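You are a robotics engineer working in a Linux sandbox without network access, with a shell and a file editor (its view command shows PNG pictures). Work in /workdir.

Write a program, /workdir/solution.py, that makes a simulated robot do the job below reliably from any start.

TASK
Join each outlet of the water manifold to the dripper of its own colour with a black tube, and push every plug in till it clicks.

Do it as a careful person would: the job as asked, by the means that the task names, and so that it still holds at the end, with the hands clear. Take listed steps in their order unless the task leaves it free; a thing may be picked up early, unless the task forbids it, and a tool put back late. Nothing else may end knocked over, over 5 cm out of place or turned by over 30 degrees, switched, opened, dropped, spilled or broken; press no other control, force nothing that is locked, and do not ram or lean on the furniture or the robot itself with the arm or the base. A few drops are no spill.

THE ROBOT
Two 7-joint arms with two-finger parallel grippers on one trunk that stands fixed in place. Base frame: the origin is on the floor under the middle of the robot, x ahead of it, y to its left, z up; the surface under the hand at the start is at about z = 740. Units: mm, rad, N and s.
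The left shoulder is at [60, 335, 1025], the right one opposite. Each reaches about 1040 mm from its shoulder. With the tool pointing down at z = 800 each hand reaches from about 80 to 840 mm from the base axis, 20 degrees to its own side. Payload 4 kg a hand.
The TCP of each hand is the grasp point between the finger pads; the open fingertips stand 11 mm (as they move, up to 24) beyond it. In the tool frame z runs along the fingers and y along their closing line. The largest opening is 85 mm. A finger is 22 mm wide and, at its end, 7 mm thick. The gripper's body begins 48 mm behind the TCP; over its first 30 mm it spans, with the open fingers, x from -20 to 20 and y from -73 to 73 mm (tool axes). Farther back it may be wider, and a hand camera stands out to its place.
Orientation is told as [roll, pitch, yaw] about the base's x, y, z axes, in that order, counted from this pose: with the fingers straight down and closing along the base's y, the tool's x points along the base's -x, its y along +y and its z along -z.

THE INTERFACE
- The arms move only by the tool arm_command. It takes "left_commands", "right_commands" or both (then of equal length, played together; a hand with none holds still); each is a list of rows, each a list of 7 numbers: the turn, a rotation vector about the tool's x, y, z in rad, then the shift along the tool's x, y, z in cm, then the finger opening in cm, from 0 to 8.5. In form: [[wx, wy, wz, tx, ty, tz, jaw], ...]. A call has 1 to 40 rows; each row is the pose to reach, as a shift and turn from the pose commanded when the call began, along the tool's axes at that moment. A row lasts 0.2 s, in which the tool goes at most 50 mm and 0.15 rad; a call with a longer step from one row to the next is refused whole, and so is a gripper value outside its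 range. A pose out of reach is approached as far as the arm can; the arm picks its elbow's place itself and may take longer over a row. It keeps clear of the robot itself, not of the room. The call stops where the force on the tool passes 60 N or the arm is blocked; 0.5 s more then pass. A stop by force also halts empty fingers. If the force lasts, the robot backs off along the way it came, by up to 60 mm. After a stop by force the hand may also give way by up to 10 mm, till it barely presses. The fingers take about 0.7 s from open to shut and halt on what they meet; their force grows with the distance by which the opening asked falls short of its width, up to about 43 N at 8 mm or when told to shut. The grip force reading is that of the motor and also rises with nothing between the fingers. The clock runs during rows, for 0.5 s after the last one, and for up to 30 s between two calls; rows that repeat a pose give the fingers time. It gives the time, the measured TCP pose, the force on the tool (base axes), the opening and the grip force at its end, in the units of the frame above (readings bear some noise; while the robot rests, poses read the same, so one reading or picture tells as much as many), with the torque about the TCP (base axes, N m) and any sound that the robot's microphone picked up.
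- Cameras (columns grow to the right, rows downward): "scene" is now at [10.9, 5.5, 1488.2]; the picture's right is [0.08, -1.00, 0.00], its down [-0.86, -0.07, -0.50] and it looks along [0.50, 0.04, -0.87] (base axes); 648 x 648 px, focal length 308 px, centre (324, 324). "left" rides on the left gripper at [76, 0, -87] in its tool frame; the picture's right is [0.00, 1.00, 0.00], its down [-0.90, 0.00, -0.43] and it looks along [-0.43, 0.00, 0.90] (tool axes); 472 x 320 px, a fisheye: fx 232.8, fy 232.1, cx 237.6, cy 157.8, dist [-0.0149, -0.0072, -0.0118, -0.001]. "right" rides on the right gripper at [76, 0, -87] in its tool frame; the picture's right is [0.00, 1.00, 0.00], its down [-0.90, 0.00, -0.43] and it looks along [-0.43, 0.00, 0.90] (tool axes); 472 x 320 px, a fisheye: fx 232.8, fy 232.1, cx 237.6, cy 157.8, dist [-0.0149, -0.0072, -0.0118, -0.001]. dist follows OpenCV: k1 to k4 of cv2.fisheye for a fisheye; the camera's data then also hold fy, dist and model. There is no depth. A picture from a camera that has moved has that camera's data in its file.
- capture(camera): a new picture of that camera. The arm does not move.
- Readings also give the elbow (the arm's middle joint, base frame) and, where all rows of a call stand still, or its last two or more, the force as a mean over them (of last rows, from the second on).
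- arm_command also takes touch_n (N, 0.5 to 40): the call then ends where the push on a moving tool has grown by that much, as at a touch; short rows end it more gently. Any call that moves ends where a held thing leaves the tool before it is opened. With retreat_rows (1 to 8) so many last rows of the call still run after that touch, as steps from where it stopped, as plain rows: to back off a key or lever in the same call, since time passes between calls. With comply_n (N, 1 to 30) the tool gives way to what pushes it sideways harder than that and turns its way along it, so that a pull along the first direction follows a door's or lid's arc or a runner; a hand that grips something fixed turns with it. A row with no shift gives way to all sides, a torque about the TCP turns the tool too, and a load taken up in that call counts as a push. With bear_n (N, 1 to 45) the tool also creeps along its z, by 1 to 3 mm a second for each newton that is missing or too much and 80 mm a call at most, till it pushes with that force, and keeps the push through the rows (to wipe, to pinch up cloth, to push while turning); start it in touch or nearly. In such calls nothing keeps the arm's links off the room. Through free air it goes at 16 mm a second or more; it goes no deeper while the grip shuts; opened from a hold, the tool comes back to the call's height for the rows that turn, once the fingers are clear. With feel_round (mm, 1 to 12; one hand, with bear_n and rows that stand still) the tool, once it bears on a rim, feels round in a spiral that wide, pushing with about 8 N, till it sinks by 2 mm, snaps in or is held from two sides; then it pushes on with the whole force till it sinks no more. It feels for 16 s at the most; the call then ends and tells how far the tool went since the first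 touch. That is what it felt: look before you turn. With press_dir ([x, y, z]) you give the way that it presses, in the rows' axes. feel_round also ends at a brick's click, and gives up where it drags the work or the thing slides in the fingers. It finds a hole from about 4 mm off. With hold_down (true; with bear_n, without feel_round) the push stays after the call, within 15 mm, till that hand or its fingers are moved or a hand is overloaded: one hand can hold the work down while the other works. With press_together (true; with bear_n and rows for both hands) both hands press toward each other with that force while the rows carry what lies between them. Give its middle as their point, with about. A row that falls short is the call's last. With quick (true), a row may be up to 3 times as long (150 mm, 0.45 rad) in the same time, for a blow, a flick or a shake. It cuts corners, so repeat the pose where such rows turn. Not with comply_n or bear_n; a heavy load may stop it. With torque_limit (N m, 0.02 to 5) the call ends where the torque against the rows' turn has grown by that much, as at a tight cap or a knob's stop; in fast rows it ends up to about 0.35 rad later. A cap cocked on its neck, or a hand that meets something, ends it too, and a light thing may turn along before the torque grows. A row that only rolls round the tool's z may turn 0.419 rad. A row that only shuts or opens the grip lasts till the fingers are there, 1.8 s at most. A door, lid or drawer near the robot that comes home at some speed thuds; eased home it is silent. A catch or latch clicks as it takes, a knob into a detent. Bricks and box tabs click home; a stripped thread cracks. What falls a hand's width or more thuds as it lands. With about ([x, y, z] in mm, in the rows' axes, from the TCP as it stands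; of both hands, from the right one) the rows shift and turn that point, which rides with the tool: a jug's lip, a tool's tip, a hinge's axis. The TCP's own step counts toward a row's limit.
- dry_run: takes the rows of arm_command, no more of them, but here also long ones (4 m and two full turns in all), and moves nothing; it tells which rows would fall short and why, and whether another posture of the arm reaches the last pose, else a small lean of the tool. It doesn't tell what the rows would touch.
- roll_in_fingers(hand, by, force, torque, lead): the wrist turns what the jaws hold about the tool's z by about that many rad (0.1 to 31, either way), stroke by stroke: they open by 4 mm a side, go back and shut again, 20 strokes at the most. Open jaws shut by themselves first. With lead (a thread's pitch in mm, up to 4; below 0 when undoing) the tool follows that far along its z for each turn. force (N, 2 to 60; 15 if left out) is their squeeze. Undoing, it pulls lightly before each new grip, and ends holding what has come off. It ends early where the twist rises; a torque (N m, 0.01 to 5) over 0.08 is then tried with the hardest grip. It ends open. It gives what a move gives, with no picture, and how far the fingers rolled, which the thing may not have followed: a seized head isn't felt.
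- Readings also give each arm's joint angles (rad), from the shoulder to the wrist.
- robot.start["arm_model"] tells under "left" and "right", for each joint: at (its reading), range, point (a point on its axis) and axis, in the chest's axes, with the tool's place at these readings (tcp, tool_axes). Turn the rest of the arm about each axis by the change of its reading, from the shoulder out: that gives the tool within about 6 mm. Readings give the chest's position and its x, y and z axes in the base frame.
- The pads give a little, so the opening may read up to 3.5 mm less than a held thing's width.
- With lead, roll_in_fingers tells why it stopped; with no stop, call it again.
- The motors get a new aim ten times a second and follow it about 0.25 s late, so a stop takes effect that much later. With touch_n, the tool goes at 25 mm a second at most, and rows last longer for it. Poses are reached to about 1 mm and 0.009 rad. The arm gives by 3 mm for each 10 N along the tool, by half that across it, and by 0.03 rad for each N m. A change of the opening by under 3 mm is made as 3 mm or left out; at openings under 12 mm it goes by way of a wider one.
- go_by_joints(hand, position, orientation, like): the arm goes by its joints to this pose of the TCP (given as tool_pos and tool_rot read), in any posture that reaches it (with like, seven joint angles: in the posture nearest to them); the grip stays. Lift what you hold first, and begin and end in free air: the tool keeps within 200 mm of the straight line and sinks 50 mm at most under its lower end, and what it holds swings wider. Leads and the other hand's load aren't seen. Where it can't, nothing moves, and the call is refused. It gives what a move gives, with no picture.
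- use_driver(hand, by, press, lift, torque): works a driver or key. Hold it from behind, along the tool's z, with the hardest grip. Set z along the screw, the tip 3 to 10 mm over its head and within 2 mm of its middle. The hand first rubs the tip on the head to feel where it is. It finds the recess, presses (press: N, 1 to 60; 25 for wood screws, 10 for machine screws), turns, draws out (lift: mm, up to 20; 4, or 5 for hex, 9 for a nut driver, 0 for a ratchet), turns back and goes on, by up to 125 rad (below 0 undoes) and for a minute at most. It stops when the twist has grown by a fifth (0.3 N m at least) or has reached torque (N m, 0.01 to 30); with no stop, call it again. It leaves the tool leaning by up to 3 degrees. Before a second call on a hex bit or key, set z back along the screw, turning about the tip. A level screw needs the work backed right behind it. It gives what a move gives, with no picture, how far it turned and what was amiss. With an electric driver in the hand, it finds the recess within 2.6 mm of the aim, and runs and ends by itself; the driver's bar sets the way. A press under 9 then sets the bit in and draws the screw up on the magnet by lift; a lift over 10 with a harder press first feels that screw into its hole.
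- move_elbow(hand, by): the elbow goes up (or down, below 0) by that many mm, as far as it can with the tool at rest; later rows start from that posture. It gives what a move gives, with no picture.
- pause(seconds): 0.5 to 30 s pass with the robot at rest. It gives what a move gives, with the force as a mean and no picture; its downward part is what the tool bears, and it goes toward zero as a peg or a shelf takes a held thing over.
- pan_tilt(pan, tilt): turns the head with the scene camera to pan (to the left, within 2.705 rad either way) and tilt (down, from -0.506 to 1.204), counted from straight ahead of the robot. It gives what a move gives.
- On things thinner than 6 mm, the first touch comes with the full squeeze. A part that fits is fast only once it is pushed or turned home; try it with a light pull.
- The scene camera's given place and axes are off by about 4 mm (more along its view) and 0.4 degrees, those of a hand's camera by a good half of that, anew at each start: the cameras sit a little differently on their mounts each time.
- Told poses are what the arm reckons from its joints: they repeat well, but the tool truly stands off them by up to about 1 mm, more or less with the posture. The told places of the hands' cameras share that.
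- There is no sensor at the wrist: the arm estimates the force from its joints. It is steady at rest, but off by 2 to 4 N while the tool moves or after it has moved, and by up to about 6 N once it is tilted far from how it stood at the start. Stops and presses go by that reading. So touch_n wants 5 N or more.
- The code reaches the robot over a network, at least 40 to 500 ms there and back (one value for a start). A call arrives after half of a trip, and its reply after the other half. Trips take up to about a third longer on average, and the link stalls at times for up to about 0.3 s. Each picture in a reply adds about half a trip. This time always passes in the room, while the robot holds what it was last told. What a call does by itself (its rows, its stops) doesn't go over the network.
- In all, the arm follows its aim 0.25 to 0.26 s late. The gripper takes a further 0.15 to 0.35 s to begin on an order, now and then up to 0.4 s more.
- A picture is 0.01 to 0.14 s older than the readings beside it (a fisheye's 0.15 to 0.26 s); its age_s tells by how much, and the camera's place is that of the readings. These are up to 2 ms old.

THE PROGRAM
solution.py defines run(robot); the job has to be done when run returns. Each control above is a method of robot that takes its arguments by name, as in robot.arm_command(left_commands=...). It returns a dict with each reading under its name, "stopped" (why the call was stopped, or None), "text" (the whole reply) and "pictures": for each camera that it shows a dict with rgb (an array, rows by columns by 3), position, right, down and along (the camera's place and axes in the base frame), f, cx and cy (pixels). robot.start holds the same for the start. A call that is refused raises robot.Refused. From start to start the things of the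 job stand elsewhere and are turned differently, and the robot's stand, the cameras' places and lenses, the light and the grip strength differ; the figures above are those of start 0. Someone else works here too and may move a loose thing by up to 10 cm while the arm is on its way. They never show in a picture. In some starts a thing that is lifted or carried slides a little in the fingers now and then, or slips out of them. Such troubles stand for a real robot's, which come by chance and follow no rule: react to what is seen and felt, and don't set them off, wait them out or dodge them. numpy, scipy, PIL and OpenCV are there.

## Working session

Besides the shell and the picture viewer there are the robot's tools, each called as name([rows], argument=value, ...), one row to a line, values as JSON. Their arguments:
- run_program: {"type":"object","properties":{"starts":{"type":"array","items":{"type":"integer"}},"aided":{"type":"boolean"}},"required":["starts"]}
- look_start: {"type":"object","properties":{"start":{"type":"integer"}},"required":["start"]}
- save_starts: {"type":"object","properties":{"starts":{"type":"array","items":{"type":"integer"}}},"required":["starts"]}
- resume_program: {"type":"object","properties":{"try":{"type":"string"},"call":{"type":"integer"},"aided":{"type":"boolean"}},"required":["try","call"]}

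Start 0 reads:
time: 0.0
left_tool_pos: [421.1, 184.9, 1075.3]
left_tool_rot: [0.002, 0.0, 0.004]
left_wrist_force: [0.0, 0.0, 0.0]
left_moment: [0.0, 0.0, 0.0]
left_opening: 85.3
left_finger_force: 0.0
left_joint angles: [0.051, 0.216, -0.415, 1.539, 0.089, 1.405, 2.665]
left_elbow: [148.0, 331.0, 1436.0]
right_tool_pos: [497.3, -221.3, 1025.7]
right_tool_rot: [0.0, -0.002, 0.0]
right_wrist_force: [0.0, 0.0, 0.0]
right_moment: [0.0, 0.0, 0.0]
right_opening: 85.3
right_finger_force: 0.0
right_joint angles: [-0.363, 0.532, -0.99, 1.461, 0.447, 1.384, 2.498]
right_elbow: [252.1, -411.9, 1389.9]
chest position: [0.0, 0.0, 1024.8]
chest axes: [[1.0, 0.0, 0.0], [0.0, 1.0, 0.0], [0.0, 0.0, 1.0]]
head pan, tilt: [0.082, 1.049]
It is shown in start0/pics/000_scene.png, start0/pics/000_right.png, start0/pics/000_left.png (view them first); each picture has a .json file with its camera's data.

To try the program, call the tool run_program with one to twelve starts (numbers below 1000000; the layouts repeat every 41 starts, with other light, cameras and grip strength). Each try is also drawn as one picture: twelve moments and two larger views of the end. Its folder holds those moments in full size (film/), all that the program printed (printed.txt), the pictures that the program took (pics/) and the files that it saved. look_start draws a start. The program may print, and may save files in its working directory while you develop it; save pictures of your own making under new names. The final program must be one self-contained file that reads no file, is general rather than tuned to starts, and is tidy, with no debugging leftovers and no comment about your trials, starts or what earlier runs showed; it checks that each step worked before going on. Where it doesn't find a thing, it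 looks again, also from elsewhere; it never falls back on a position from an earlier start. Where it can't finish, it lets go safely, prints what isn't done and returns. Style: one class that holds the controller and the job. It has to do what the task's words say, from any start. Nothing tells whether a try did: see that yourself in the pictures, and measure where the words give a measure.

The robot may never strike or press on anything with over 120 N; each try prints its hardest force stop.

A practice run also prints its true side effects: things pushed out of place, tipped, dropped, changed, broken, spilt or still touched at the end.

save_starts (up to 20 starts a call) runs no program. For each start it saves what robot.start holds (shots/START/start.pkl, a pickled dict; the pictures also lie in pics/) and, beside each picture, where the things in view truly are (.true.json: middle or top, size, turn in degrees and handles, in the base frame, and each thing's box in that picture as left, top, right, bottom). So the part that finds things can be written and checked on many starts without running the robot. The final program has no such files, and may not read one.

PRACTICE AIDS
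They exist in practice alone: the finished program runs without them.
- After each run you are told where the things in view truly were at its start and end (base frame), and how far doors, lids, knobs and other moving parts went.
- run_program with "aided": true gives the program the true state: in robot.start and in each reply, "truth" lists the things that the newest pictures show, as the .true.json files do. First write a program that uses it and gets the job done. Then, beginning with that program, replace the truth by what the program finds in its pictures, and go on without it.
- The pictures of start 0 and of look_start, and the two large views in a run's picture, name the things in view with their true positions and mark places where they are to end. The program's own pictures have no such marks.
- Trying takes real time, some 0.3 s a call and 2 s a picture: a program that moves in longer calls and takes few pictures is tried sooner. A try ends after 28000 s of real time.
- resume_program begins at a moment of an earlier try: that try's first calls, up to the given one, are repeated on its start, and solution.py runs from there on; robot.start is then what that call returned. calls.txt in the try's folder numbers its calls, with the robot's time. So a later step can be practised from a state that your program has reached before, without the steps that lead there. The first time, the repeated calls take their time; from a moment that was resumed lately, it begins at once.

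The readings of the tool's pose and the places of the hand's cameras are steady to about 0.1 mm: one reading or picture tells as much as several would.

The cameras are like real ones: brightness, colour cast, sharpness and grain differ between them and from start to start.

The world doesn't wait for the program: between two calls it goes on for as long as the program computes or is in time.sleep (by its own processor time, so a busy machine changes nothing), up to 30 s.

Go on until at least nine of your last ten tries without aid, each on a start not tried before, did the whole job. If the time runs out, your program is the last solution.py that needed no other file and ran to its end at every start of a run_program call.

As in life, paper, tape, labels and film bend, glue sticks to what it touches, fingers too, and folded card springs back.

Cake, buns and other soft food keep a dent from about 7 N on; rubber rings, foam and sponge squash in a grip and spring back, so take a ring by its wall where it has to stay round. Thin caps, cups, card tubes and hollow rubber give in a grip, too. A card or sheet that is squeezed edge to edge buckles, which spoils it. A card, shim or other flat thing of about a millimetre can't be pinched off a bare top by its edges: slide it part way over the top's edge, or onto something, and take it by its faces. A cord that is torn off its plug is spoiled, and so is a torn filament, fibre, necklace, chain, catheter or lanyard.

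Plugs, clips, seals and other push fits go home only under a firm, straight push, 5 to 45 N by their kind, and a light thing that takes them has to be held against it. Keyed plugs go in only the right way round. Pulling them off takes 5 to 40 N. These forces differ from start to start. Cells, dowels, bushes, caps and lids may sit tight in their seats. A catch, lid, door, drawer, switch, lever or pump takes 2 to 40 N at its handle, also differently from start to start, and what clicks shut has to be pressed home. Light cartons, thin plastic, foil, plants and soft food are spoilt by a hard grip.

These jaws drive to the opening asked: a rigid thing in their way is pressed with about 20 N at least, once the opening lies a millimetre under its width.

```bash
cd /workdir; ls -laR . | head -50; cat start0/pics/*.json; nproc; free -g; python -V; pip list 2>/dev/null
```

```text
.:
total 16
drwxr-xr-x  4 agent agent 4096 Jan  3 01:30 .
drwxr-xr-x 22 root  root  4096 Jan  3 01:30 ..
drwxr-xr-x  2 agent agent 4096 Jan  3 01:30 pics
drwxr-xr-x  3 agent agent 4096 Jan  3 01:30 start0

./pics:
total 8
drwxr-xr-x 2 agent agent 4096 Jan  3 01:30 .
drwxr-xr-x 4 agent agent 4096 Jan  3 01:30 ..

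./start0:
total 12
drwxr-xr-x 3 agent agent 4096 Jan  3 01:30 .
drwxr-xr-x 4 agent agent 4096 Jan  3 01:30 ..
drwxr-xr-x 2 agent agent 4096 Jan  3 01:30 pics

./start0/pics:
total 1088
drwxr-xr-x 2 agent agent   4096 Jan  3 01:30 .
drwxr-xr-x 3 agent agent   4096 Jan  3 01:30 ..
-rw-r--r-- 1 agent agent    268 Jan  1  1970 000_left.json
-rw-r--r-- 1 agent agent 272167 Jan  1  1970 000_left.png
-rw-r--r-- 1 agent agent    272 Jan  1  1970 000_right.json
-rw-r--r-- 1 agent agent 264573 Jan  1  1970 000_right.png
-rw-r--r-- 1 agent agent    192 Jan  1  1970 000_scene.json
-rw-r--r-- 1 agent agent 551901 Jan  1  1970 000_scene.png
{"position": [345.7, 183.9, 1162.9], "right": [-0.0039, 1.0, 0.0015], "down": [0.903, 0.0029, 0.4296], "along": [0.4296, 0.003, -0.903], "f": 232.8, "cx": 237.6, "cy": 157.8, "fy": 232.1, "dist": [-0.0149, -0.0072, -0.0118, -0.001], "model": "fisheye", "age_s": 0.225}{"position": [422.2, -222.1, 1113.2], "right": [0.0005, 1.0, 0.0008], "down": [0.9021, -0.0007, 0.4314], "along": [0.4314, 0.0005, -0.9021], "f": 232.8, "cx": 237.6, "cy": 157.8, "fy": 232.1, "dist": [-0.0149, -0.0072, -0.0118, -0.001], "model": "fisheye", "age_s": 0.223}{"position": [10.9, 5.5, 1488.2], "right": [0.0819, -0.9966, 0.0], "down": [-0.8639, -0.071, -0.4986], "along": [0.4969, 0.0409, -0.8668], "f": 308.5, "cx": 324.0, "cy": 324.0, "age_s": 0.049}2
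               total        used        free      shared  buff/cache   available
Mem:               3           0           3           0           0           3
Swap:              0           0           0
Python 3.13.15
```

View /workdir/start0/pics/000_scene.png

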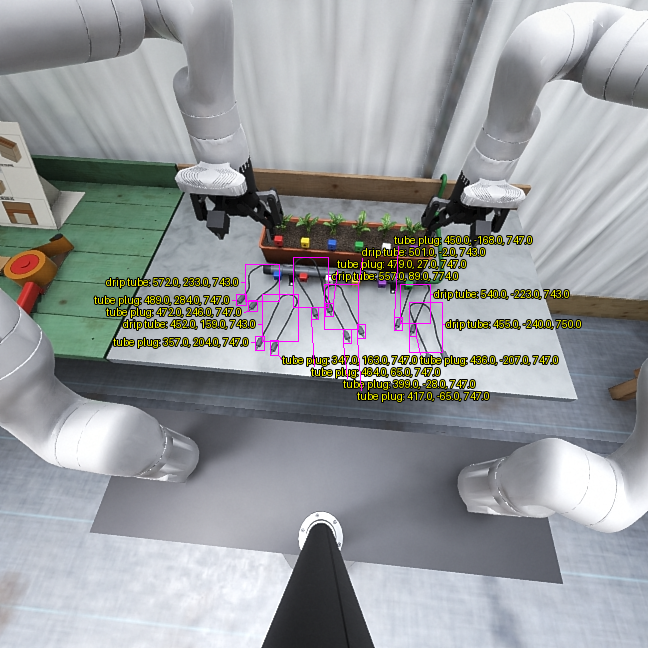

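View /workdir/start0/pics/000_right.png

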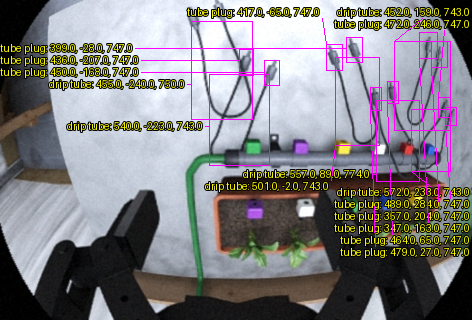

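View /workdir/start0/pics/000_left.png

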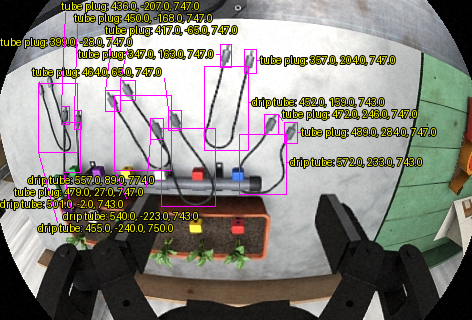

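save_starts(starts=[0,1,2,3,4,5,6,7,8,9,10,11,12,13,14,15,16,17,18,19])

```text
shots/0: start.pkl, pics/000_scene.true.json, pics/000_right.true.json, pics/000_left.true.json
shots/1: start.pkl, pics/000_scene.true.json, pics/000_right.true.json, pics/000_left.true.json
shots/2: start.pkl, pics/000_scene.true.json, pics/000_right.true.json, pics/000_left.true.json
shots/3: start.pkl, pics/000_scene.true.json, pics/000_right.true.json, pics/000_left.true.json
shots/4: start.pkl, pics/000_scene.true.json, pics/000_right.true.json, pics/000_left.true.json
shots/5: start.pkl, pics/000_scene.true.json, pics/000_right.true.json, pics/000_left.true.json
shots/6: start.pkl, pics/000_scene.true.json, pics/000_right.true.json, pics/000_left.true.json
shots/7: start.pkl, pics/000_scene.true.json, pics/000_right.true.json, pics/000_left.true.json
shots/8: start.pkl, pics/000_scene.true.json, pics/000_right.true.json, pics/000_left.true.json
shots/9: start.pkl, pics/000_scene.true.json, pics/000_right.true.json, pics/000_left.true.json
shots/10: start.pkl, pics/000_scene.true.json, pics/000_right.true.json, pics/000_left.true.json
shots/11: start.pkl, pics/000_scene.true.json, pics/000_right.true.json, pics/000_left.true.json
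shots/12: start.pkl, pics/000_scene.true.json, pics/000_right.true.json, pics/000_left.true.json
shots/13: start.pkl, pics/000_scene.true.json, pics/000_right.true.json, pics/000_left.true.json
shots/14: start.pkl, pics/000_scene.true.json, pics/000_right.true.json, pics/000_left.true.json
shots/15: start.pkl, pics/000_scene.true.json, pics/000_right.true.json, pics/000_left.true.json
shots/16: start.pkl, pics/000_scene.true.json, pics/000_right.true.json, pics/000_left.true.json
shots/17: start.pkl, pics/000_scene.true.json, pics/000_right.true.json, pics/000_left.true.json
shots/18: start.pkl, pics/000_scene.true.json, pics/000_right.true.json, pics/000_left.true.json
shots/19: start.pkl, pics/000_scene.true.json, pics/000_right.true.json, pics/000_left.true.json
```

look_start(start=1)

```text
time: 0.0
left_tool_pos: [511.4, 184.0, 1045.6]
left_tool_rot: [0.0, 0.0, 0.0]
left_wrist_force: [0.0, 0.0, 0.0]
left_moment: [0.0, 0.0, 0.0]
left_opening: 85.1
left_finger_force: 0.1
left_joint angles: [-0.176, 0.527, -0.833, 1.328, 0.384, 1.449, 2.51]
left_elbow: [263.0, 374.1, 1390.9]
right_tool_pos: [421.3, -183.6, 1095.3]
right_tool_rot: [0.0, 0.0, 0.0]
right_wrist_force: [0.0, 0.0, 0.0]
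right_moment: [0.0, 0.0, 0.0]
right_opening: 85.1
right_finger_force: 0.1
right_joint angles: [-0.248, 0.276, -0.841, 1.473, 0.206, 1.482, 2.548]
right_elbow: [164.9, -364.0, 1430.9]
chest position: [-0.1, 0.1, 1024.8]
chest axes: [[1.0, -0.0002, 0.0], [0.0002, 1.0, 0.0], [0.0, 0.0, 1.0]]
head pan, tilt: [0.061, 0.939]
pictures: runs/002_start1/pics/000_scene.png, runs/002_start1/pics/000_right.png, runs/002_start1/pics/000_left.png
```

```bash
cd /workdir; ls -R shots/0 runs; cat shots/0/pics/000_scene.true.json; echo; python -c "
import pickle
s=pickle.load(open('shots/0/start.pkl','rb'))
for k,v in s.items():
    if k=='pictures':
        for c,p in v.items(): print(c,{a:(b if a!='rgb' else b.shape) for a,b in p.items()})
    else: print(k,repr(v))
"; python -c "
import cv2,scipy,numpy,PIL;print(cv2.__version__,scipy.__version__,numpy.__version__)
import importlib
for m in ['matplotlib','skimage','sklearn','torch','mujoco','numba']:
    try: importlib.import_module(m); print(m,'ok')
    except Exception as e: print(m,'no')
"; which gcc g++ cc
```

```text
runs:
002_start1

runs/002_start1:
pics

runs/002_start1/pics:
000_left.json
000_left.png
000_right.json
000_right.png
000_scene.json
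000_scene.png

shots/0:
pics
start.pkl

shots/0/pics:
000_left.json
000_left.png
000_left.true.json
000_right.json
000_right.png
000_right.true.json
000_scene.json
000_scene.png
000_scene.true.json
{"time_s": 0.0, "things": [{"name": "drip tube", "centre": [572.0, 233.0, 743.0], "corners": [[627.0, 245.0, 743.0], [507.0, 276.0, 747.0], [490.0, 238.0, 747.0], [613.0, 183.0, 742.0]], "top_z": 748.0, "box": [245, 264, 279, 301]}, {"name": "tube plug", "centre": [489.0, 284.0, 747.0], "size": [16.0, 16.0, 41.0], "yaw": -114.0, "tilt": 90, "foot_top_z": [737.0, 758.0], "box": [236, 294, 246, 305]}, {"name": "tube plug", "centre": [472.0, 246.0, 747.0], "size": [16.0, 16.0, 41.0], "yaw": -114.0, "tilt": 90, "foot_top_z": [737.0, 758.0], "box": [248, 300, 257, 311]}, {"name": "drip tube", "centre": [452.0, 159.0, 743.0], "corners": [[521.0, 158.0, 742.0], [375.0, 199.0, 747.0], [366.0, 159.0, 747.0], [510.0, 124.0, 742.0]], "top_z": 748.0, "box": [262, 294, 298, 341]}, {"name": "tube plug", "centre": [357.0, 204.0, 747.0], "size": [16.0, 16.0, 41.0], "yaw": -104.0, "tilt": 90, "foot_top_z": [737.0, 758.0], "box": [255, 336, 264, 350]}, {"name": "tube plug", "centre": [347.0, 163.0, 747.0], "size": [16.0, 16.0, 41.0], "yaw": -104.0, "tilt": 90, "foot_top_z": [737.0, 758.0], "box": [270, 340, 278, 355]}, {"name": "drip tube", "centre": [557.0, 89.0, 774.0], "corners": [[610.0, 91.0, 807.0], [588.0, 139.0, 793.0], [482.0, 73.0, 747.0], [497.0, 34.0, 747.0]], "top_z": 808.0, "box": [293, 257, 328, 307]}, {"name": "tube plug", "centre": [464.0, 65.0, 747.0], "size": [16.0, 16.0, 41.0], "yaw": -68.0, "tilt": 90, "foot_top_z": [737.0, 758.0], "box": [311, 307, 318, 319]}, {"name": "tube plug", "centre": [479.0, 27.0, 747.0], "size": [16.0, 16.0, 41.0], "yaw": -68.0, "tilt": 90, "foot_top_z":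 [737.0, 758.0], "box": [325, 303, 333, 316]}, {"name": "drip tube", "centre": [501.0, -2.0, 743.0], "corners": [[568.0, 8.0, 742.0], [550.0, 43.0, 742.0], [417.0, -19.0, 747.0], [435.0, -57.0, 747.0]], "top_z": 748.0, "box": [324, 284, 358, 329]}, {"name": "tube plug", "centre": [399.0, -28.0, 747.0], "size": [16.0, 16.0, 41.0], "yaw": -64.0, "tilt": 90, "foot_top_z": [737.0, 758.0], "box": [343, 329, 351, 343]}, {"name": "tube plug", "centre": [417.0, -65.0, 747.0], "size": [16.0, 16.0, 41.0], "yaw": -64.0, "tilt": 90, "foot_top_z": [737.0, 758.0], "box": [357, 324, 365, 338]}, {"name": "drip tube", "centre": [540.0, -223.0, 743.0], "corners": [[609.0, -231.0, 742.0], [468.0, -174.0, 747.0], [454.0, -214.0, 747.0], [594.0, -264.0, 742.0]], "top_z": 748.0, "box": [400, 284, 430, 323]}, {"name": "tube plug", "centre": [450.0, -168.0, 747.0], "size": [16.0, 16.0, 41.0], "yaw": -110.0, "tilt": 90, "foot_top_z": [737.0, 758.0], "box": [394, 317, 402, 330]}, {"name": "tube plug", "centre": [436.0, -207.0, 747.0], "size": [16.0, 16.0, 41.0], "yaw": -110.0, "tilt": 90, "foot_top_z": [737.0, 758.0], "box": [409, 323, 416, 336]}, {"name": "drip tube", "centre": [455.0, -240.0, 750.0], "corners": [[520.0, -249.0, 746.0], [505.0, -202.0, 756.0], [369.0, -241.0, 747.0], [381.0, -281.0, 747.0]], "top_z": 759.0, "box": [409, 302, 442, 352]}]}
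stopped None
text 'time: 0.0\nleft_tool_pos: [421.1, 184.9, 1075.3]\nleft_tool_rot: [0.002, 0.0, 0.004]\nleft_wrist_force: [0.0, 0.0, 0.0]\nleft_moment: [0.0, 0.0, 0.0]\nleft_opening: 85.3\nleft_finger_force: 0.0\nleft_joint angles: [0.051, 0.216, -0.415, 1.539, 0.089, 1.405, 2.665]\nleft_elbow: [148.0, 331.0, 1436.0]\nright_tool_pos: [497.3, -221.3, 1025.7]\nright_tool_rot: [0.0, -0.002, 0.0]\nright_wrist_force: [0.0, 0.0, 0.0]\nright_moment: [0.0, 0.0, 0.0]\nright_opening: 85.3\nright_finger_force: 0.0\nright_joint angles: [-0.363, 0.532, -0.99, 1.461, 0.447, 1.384, 2.498]\nright_elbow: [252.1, -411.9, 1389.9]\nchest position: [0.0, 0.0, 1024.8]\nchest axes: [[1.0, 0.0, 0.0], [0.0, 1.0, 0.0], [0.0, 0.0, 1.0]]\nhead pan, tilt: [0.082, 1.049]'
time 0.0
left_tool_pos [421.1, 184.9, 1075.3]
left_tool_rot [0.002, 0.0, 0.004]
left_wrist_force [0.0, 0.0, 0.0]
left_moment [0.0, 0.0, 0.0]
left_opening 85.3
left_finger_force 0.0
left_joint angles [0.051, 0.216, -0.415, 1.539, 0.089, 1.405, 2.665]
left_elbow [148.0, 331.0, 1436.0]
right_tool_pos [497.3, -221.3, 1025.7]
right_tool_rot [0.0, -0.002, 0.0]
right_wrist_force [0.0, 0.0, 0.0]
right_moment [0.0, 0.0, 0.0]
right_opening 85.3
right_finger_force 0.0
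right_joint angles [-0.363, 0.532, -0.99, 1.461, 0.447, 1.384, 2.498]
right_elbow [252.1, -411.9, 1389.9]
chest position [0.0, 0.0, 1024.8]
chest axes [[1.0, 0.0, 0.0], [0.0, 1.0, 0.0], [0.0, 0.0, 1.0]]
head pan, tilt [0.082, 1.049]
scene {'position': array([  10.9,    5.5, 1488.2]), 'right': array([ 0.0819, -0.9966,  0.    ]), 'down': array([-0.8639, -0.071 , -0.4986]), 'along': array([ 0.4969,  0.0409, -0.8668]), 'f': 308.5, 'cx': 324.0, 'cy': 324.0, 'age_s': 0.049, 'rgb': (648, 648, 3)}
right {'position': array([ 422.2, -222.1, 1113.2]), 'right': array([5.e-04, 1.e+00, 8.e-04]), 'down': array([ 9.021e-01, -7.000e-04,  4.314e-01]), 'along': array([ 4.314e-01,  5.000e-04, -9.021e-01]), 'f': 232.8, 'cx': 237.6, 'cy': 157.8, 'fy': 232.1, 'dist': array([-0.0149, -0.0072, -0.0118, -0.001 ]), 'model': 'fisheye', 'age_s': 0.223, 'rgb': (320, 472, 3)}
left {'position': array([ 345.7,  183.9, 1162.9]), 'right': array([-0.0039,  1.    ,  0.0015]), 'down': array([0.903 , 0.0029, 0.4296]), 'along': array([ 0.4296,  0.003 , -0.903 ]), 'f': 232.8, 'cx': 237.6, 'cy': 157.8, 'fy': 232.1, 'dist': array([-0.0149, -0.0072, -0.0118, -0.001 ]), 'model': 'fisheye', 'age_s': 0.225, 'rgb': (320, 472, 3)}
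arm_model {'left': {'at': [0.05149, 0.21555, -0.41452, 1.53973, 0.08901, 1.40482, 2.66529], 'range': [[-3.05433, 3.05433], [-2.19911, 2.19911], [-3.05433, 3.05433], [0.03491, 2.53073], [-3.05433, 3.05433], [-2.04204, 2.04204], [-3.05433, 3.05433]], 'point': [[60.0, 330.0, -128.4], [60.3, 335.4, 0.0], [105.6, 339.4, 205.5], [147.7, 331.4, 411.6], [328.0, 232.2, 377.7], [420.9, 184.6, 360.2], [421.0, 184.7, 192.7]], 'axis': [[0.0, 0.0, -1.0], [0.0514, 0.9987, 0.0], [0.2136, -0.011, 0.9769], [0.44, 0.8938, -0.0862], [0.8784, -0.4484, -0.1653], [0.4549, 0.8906, 0.0016], [0.0006, 0.0014, -1.0]], 'slides': [False, False, False, False, False, False, False], 'tcp': [421.1, 184.9, 50.7], 'tool_axes': [[-1.0, -0.0041, -0.0006], [-0.0041, 1.0, 0.0014], [0.0006, 0.0014, -1.0]]}, 'right': {'at': [-0.3632, 0.53233, -0.98943, 1.46171, 0.44698, 1.38422, 2.49774], 'range': [[-3.05433, 3.05433], [-2.19911, 2.19911], [-3.05433, 3.05433], [0.03491, 2.53073], [-3.05433, 3.05433], [-2.04204, 2.04204], [-3.05433, 3.05433]], 'point': [[60.0, -330.0, -128.4], [58.1, -335.0, 0.0], [155.6, -378.9, 181.3], [252.4, -412.0, 365.2], [413.3, -284.1, 329.8], [496.5, -221.5, 310.4], [496.8, -221.3, 142.9]], 'axis': [[0.0, 0.0, 1.0], [0.3553, 0.9347, 0.0], [-0.4744, 0.1803, -0.8616], [-0.478, 0.7692, 0.4242], [-0.7865, -0.5898, 0.1832], [-0.6001, 0.7999, -0.0009], [-0.0024, -0.0007, 1.0]], 'slides': [False, False, False, False, False, False, False], 'tcp': [497.1, -221.2, 0.9], 'tool_axes': [[-1.0, 0.0003, -0.0024], [0.0003, 1.0, 0.0007], [0.0024, 0.0007, -1.0]]}}
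4.12.0 1.16.1 2.3.5
matplotlib no
skimage no
sklearn no
torch no
mujoco ok
numba nowhich: no gcc in (/usr/local/sbin:/usr/local/bin:/usr/sbin:/usr/bin:/sbin:/bin)
which: no g++ in (/usr/local/sbin:/usr/local/bin:/usr/sbin:/usr/bin:/sbin:/bin)
which: no cc in (/usr/local/sbin:/usr/local/bin:/usr/sbin:/usr/bin:/sbin:/bin)
```

View /workdir/shots/0/pics/000_scene.png

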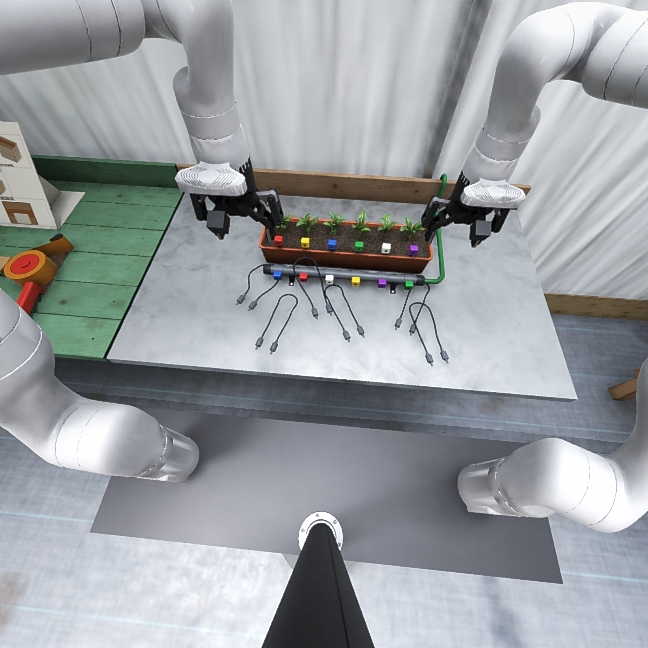

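```bash
cd /workdir; mkdir -p v; cat > mont.py <<'E'
import cv2,sys,numpy as np,json
def mont(ims,cols):
    h=max(i.shape[0] for i in ims);w=max(i.shape[1] for i in ims)
    rows=(len(ims)+cols-1)//cols
    o=np.zeros((rows*h,cols*w,3),np.uint8)
    for k,i in enumerate(ims):
        o[k//cols*h:k//cols*h+i.shape[0],k%cols*w:k%cols*w+i.shape[1]]=i
    return o
if __name__=='__main__':
    for g in range(4):
        ims=[]
        for s in range(g*6,min(20,g*6+6)):
            im=cv2.imread(f'shots/{s}/pics/000_scene.png')
            t=json.load(open(f'shots/{s}/pics/000_scene.true.json'))['things']
            b=np.array([x['box'] for x in t]);cx=int((b[:,0].min()+b[:,2].max())/2);cy=int((b[:,1].min()+b[:,3].max())/2)-25
            c=im[max(0,cy-90):cy+90,max(0,cx-140):cx+140]
            c=cv2.resize(c,None,fx=3,fy=3,interpolation=cv2.INTER_CUBIC)
            cv2.putText(c,str(s),(5,25),0,1,(0,255,255),2)
            ims.append(c)
        cv2.imwrite(f'v/m{g}.png',mont(ims,2))
E
python mont.py
```

```text
Traceback (most recent call last):
  File "/workdir/mont.py", line 15, in <module>
    b=np.array([x['box'] for x in t]);cx=int((b[:,0].min()+b[:,2].max())/2);cy=int((b[:,1].min()+b[:,3].max())/2)-25
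                ~^^^^^^^
KeyError: 'box'
```

View /workdir/v/m0.png

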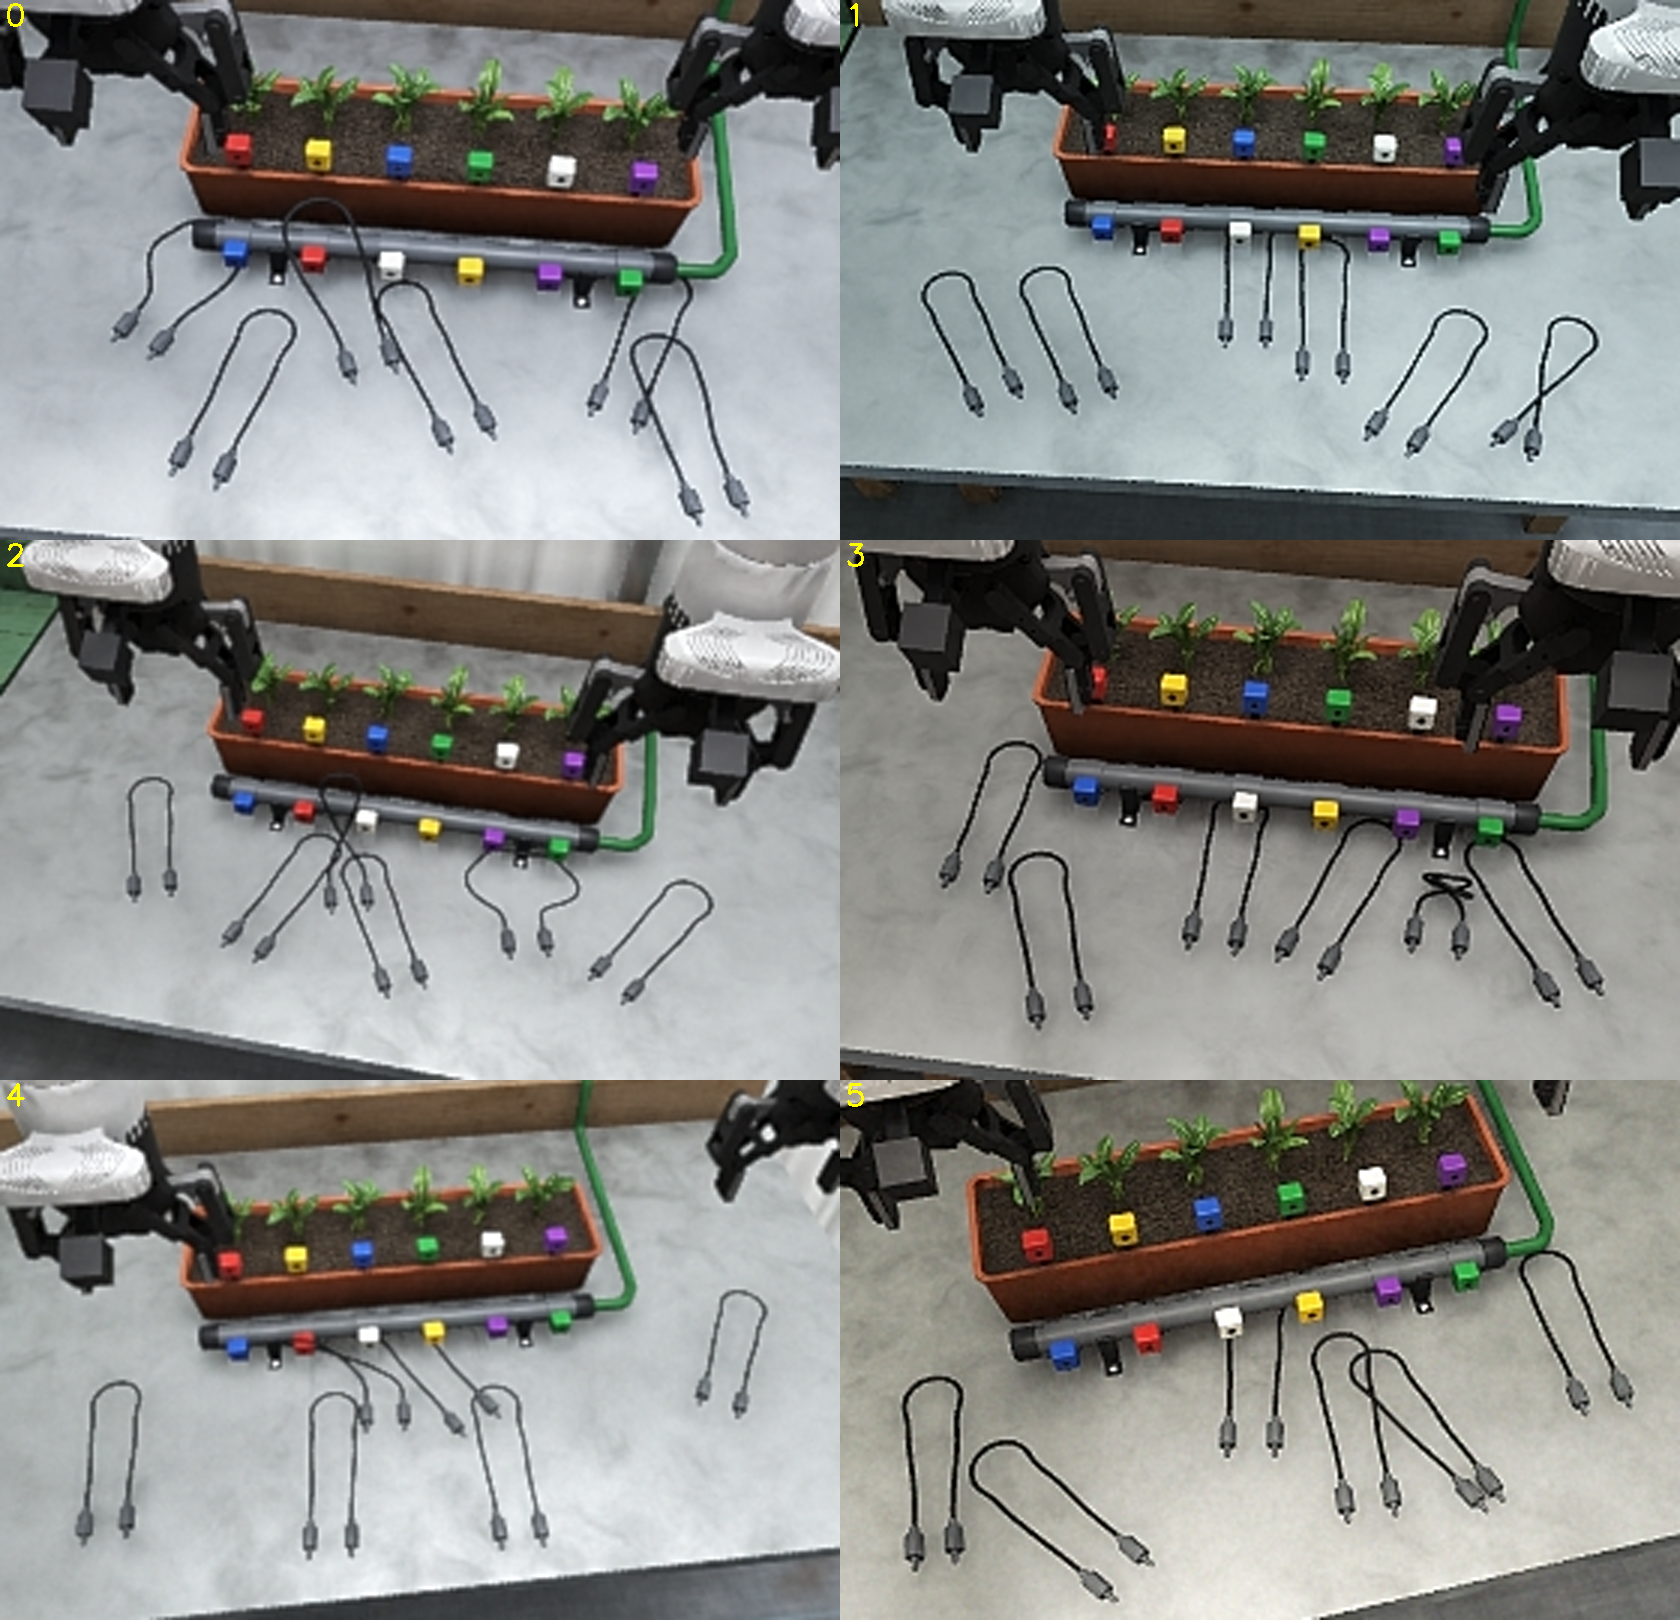

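View /workdir/v/m1.png

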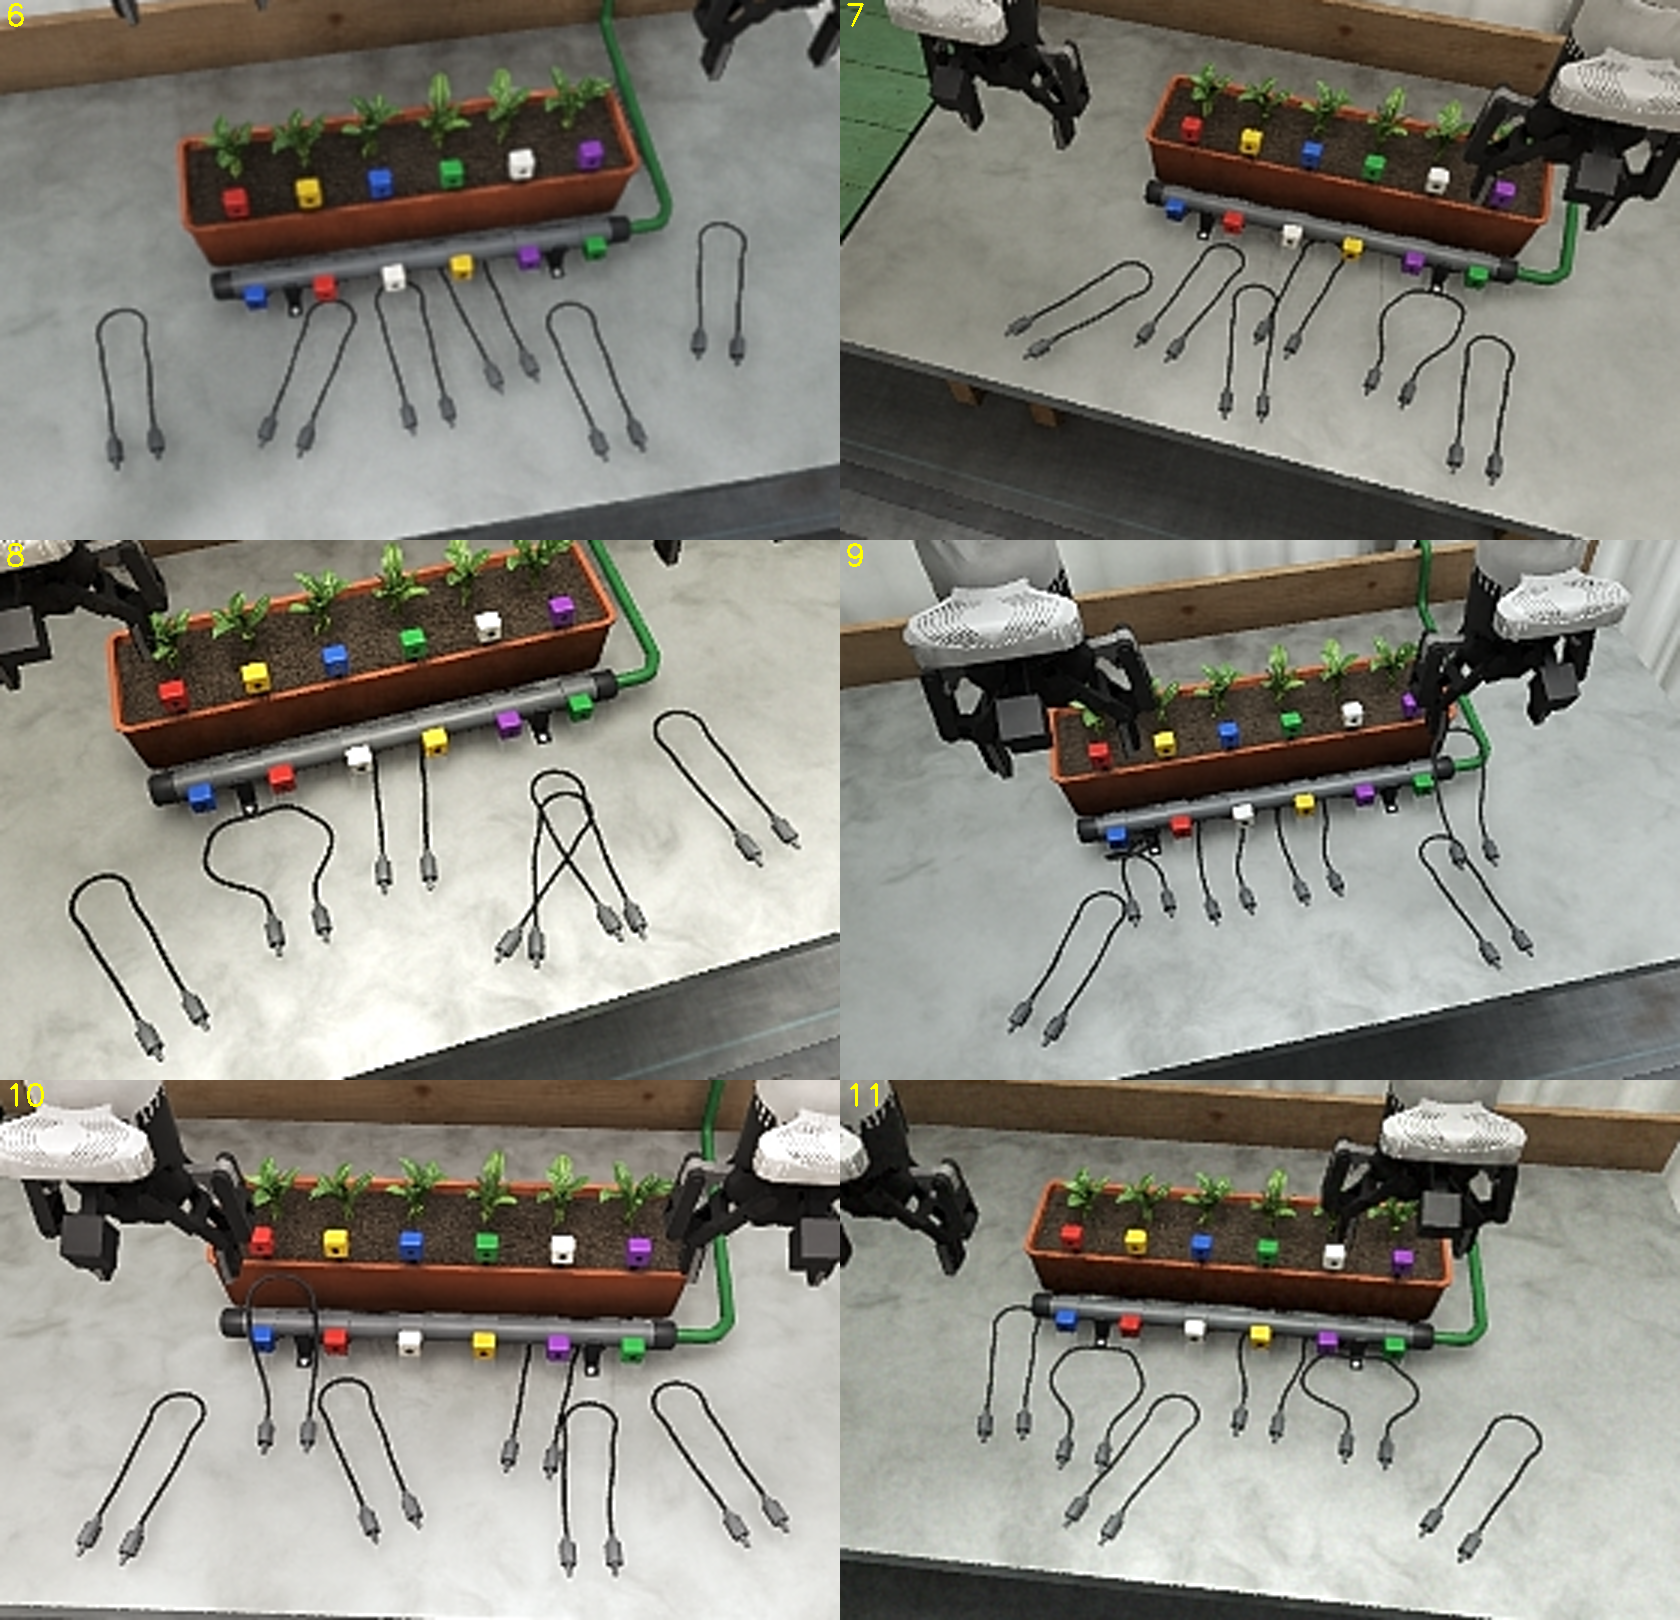

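save_starts(starts=[20,21,22,23,24,25,26,27,28])

```text
shots/20: start.pkl, pics/000_scene.true.json, pics/000_right.true.json, pics/000_left.true.json
shots/21: start.pkl, pics/000_scene.true.json, pics/000_right.true.json, pics/000_left.true.json
shots/22: start.pkl, pics/000_scene.true.json, pics/000_right.true.json, pics/000_left.true.json
shots/23: start.pkl, pics/000_scene.true.json, pics/000_right.true.json, pics/000_left.true.json
shots/24: start.pkl, pics/000_scene.true.json, pics/000_right.true.json, pics/000_left.true.json
shots/25: start.pkl, pics/000_scene.true.json, pics/000_right.true.json, pics/000_left.true.json
shots/26: start.pkl, pics/000_scene.true.json, pics/000_right.true.json, pics/000_left.true.json
shots/27: start.pkl, pics/000_scene.true.json, pics/000_right.true.json, pics/000_left.true.json
shots/28: start.pkl, pics/000_scene.true.json, pics/000_right.true.json, pics/000_left.true.json
```

```bash
cd /workdir; cat > mont.py <<'E'
import cv2,sys,numpy as np,json
def mont(ims,cols):
    h=max(i.shape[0] for i in ims);w=max(i.shape[1] for i in ims)
    rows=(len(ims)+cols-1)//cols
    o=np.zeros((rows*h,cols*w,3),np.uint8)
    for k,i in enumerate(ims):
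        o[k//cols*h:k//cols*h+i.shape[0],k%cols*w:k%cols*w+i.shape[1]]=i
    return o
if __name__=='__main__':
    for g,ss in enumerate([range(12,21),range(21,29)]):
        ims=[]
        for s in ss:
            im=cv2.imread(f'shots/{s}/pics/000_scene.png')
            t=json.load(open(f'shots/{s}/pics/000_scene.true.json'))['things']
            b=np.array([x['box'] for x in t if 'box' in x]);cx=int((b[:,0].min()+b[:,2].max())/2);cy=int((b[:,1].min()+b[:,3].max())/2)-20
            c=im[max(0,cy-85):cy+85,max(0,cx-145):cx+145]
            c=cv2.resize(c,None,fx=2,fy=2,interpolation=cv2.INTER_CUBIC)
            cv2.putText(c,str(s),(5,25),0,1,(0,255,255),2)
            ims.append(c)
        cv2.imwrite(f'v/m{g+2}.png',mont(ims,3))
E
python mont.py; python - <<'E'
import json,glob,pickle,numpy as np
names=set()
for s in range(29):
    P={}
    for c in ['scene','left','right']:
        for t in json.load(open(f'shots/{s}/pics/000_{c}.true.json'))['things']:
            names.add((t['name'],tuple(t.keys())))
            if t['name']=='tube plug': P[tuple(t['centre'])]=(t['yaw'],t['tilt'])
    A=np.array(list(P.keys()));Y=np.array(list(P.values()))
    st=pickle.load(open(f'shots/{s}/start.pkl','rb'))
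    print(s,len(A),A.min(0),A.max(0),Y.min(0),Y.max(0),st['scene']['position'],st['scene']['f'],st['left']['f'],st['chest position'],st['head pan, tilt'])
print(names)
E
```

```text
Traceback (most recent call last):
  File "<stdin>", line 11, in <module>
KeyError: 'scene'
```

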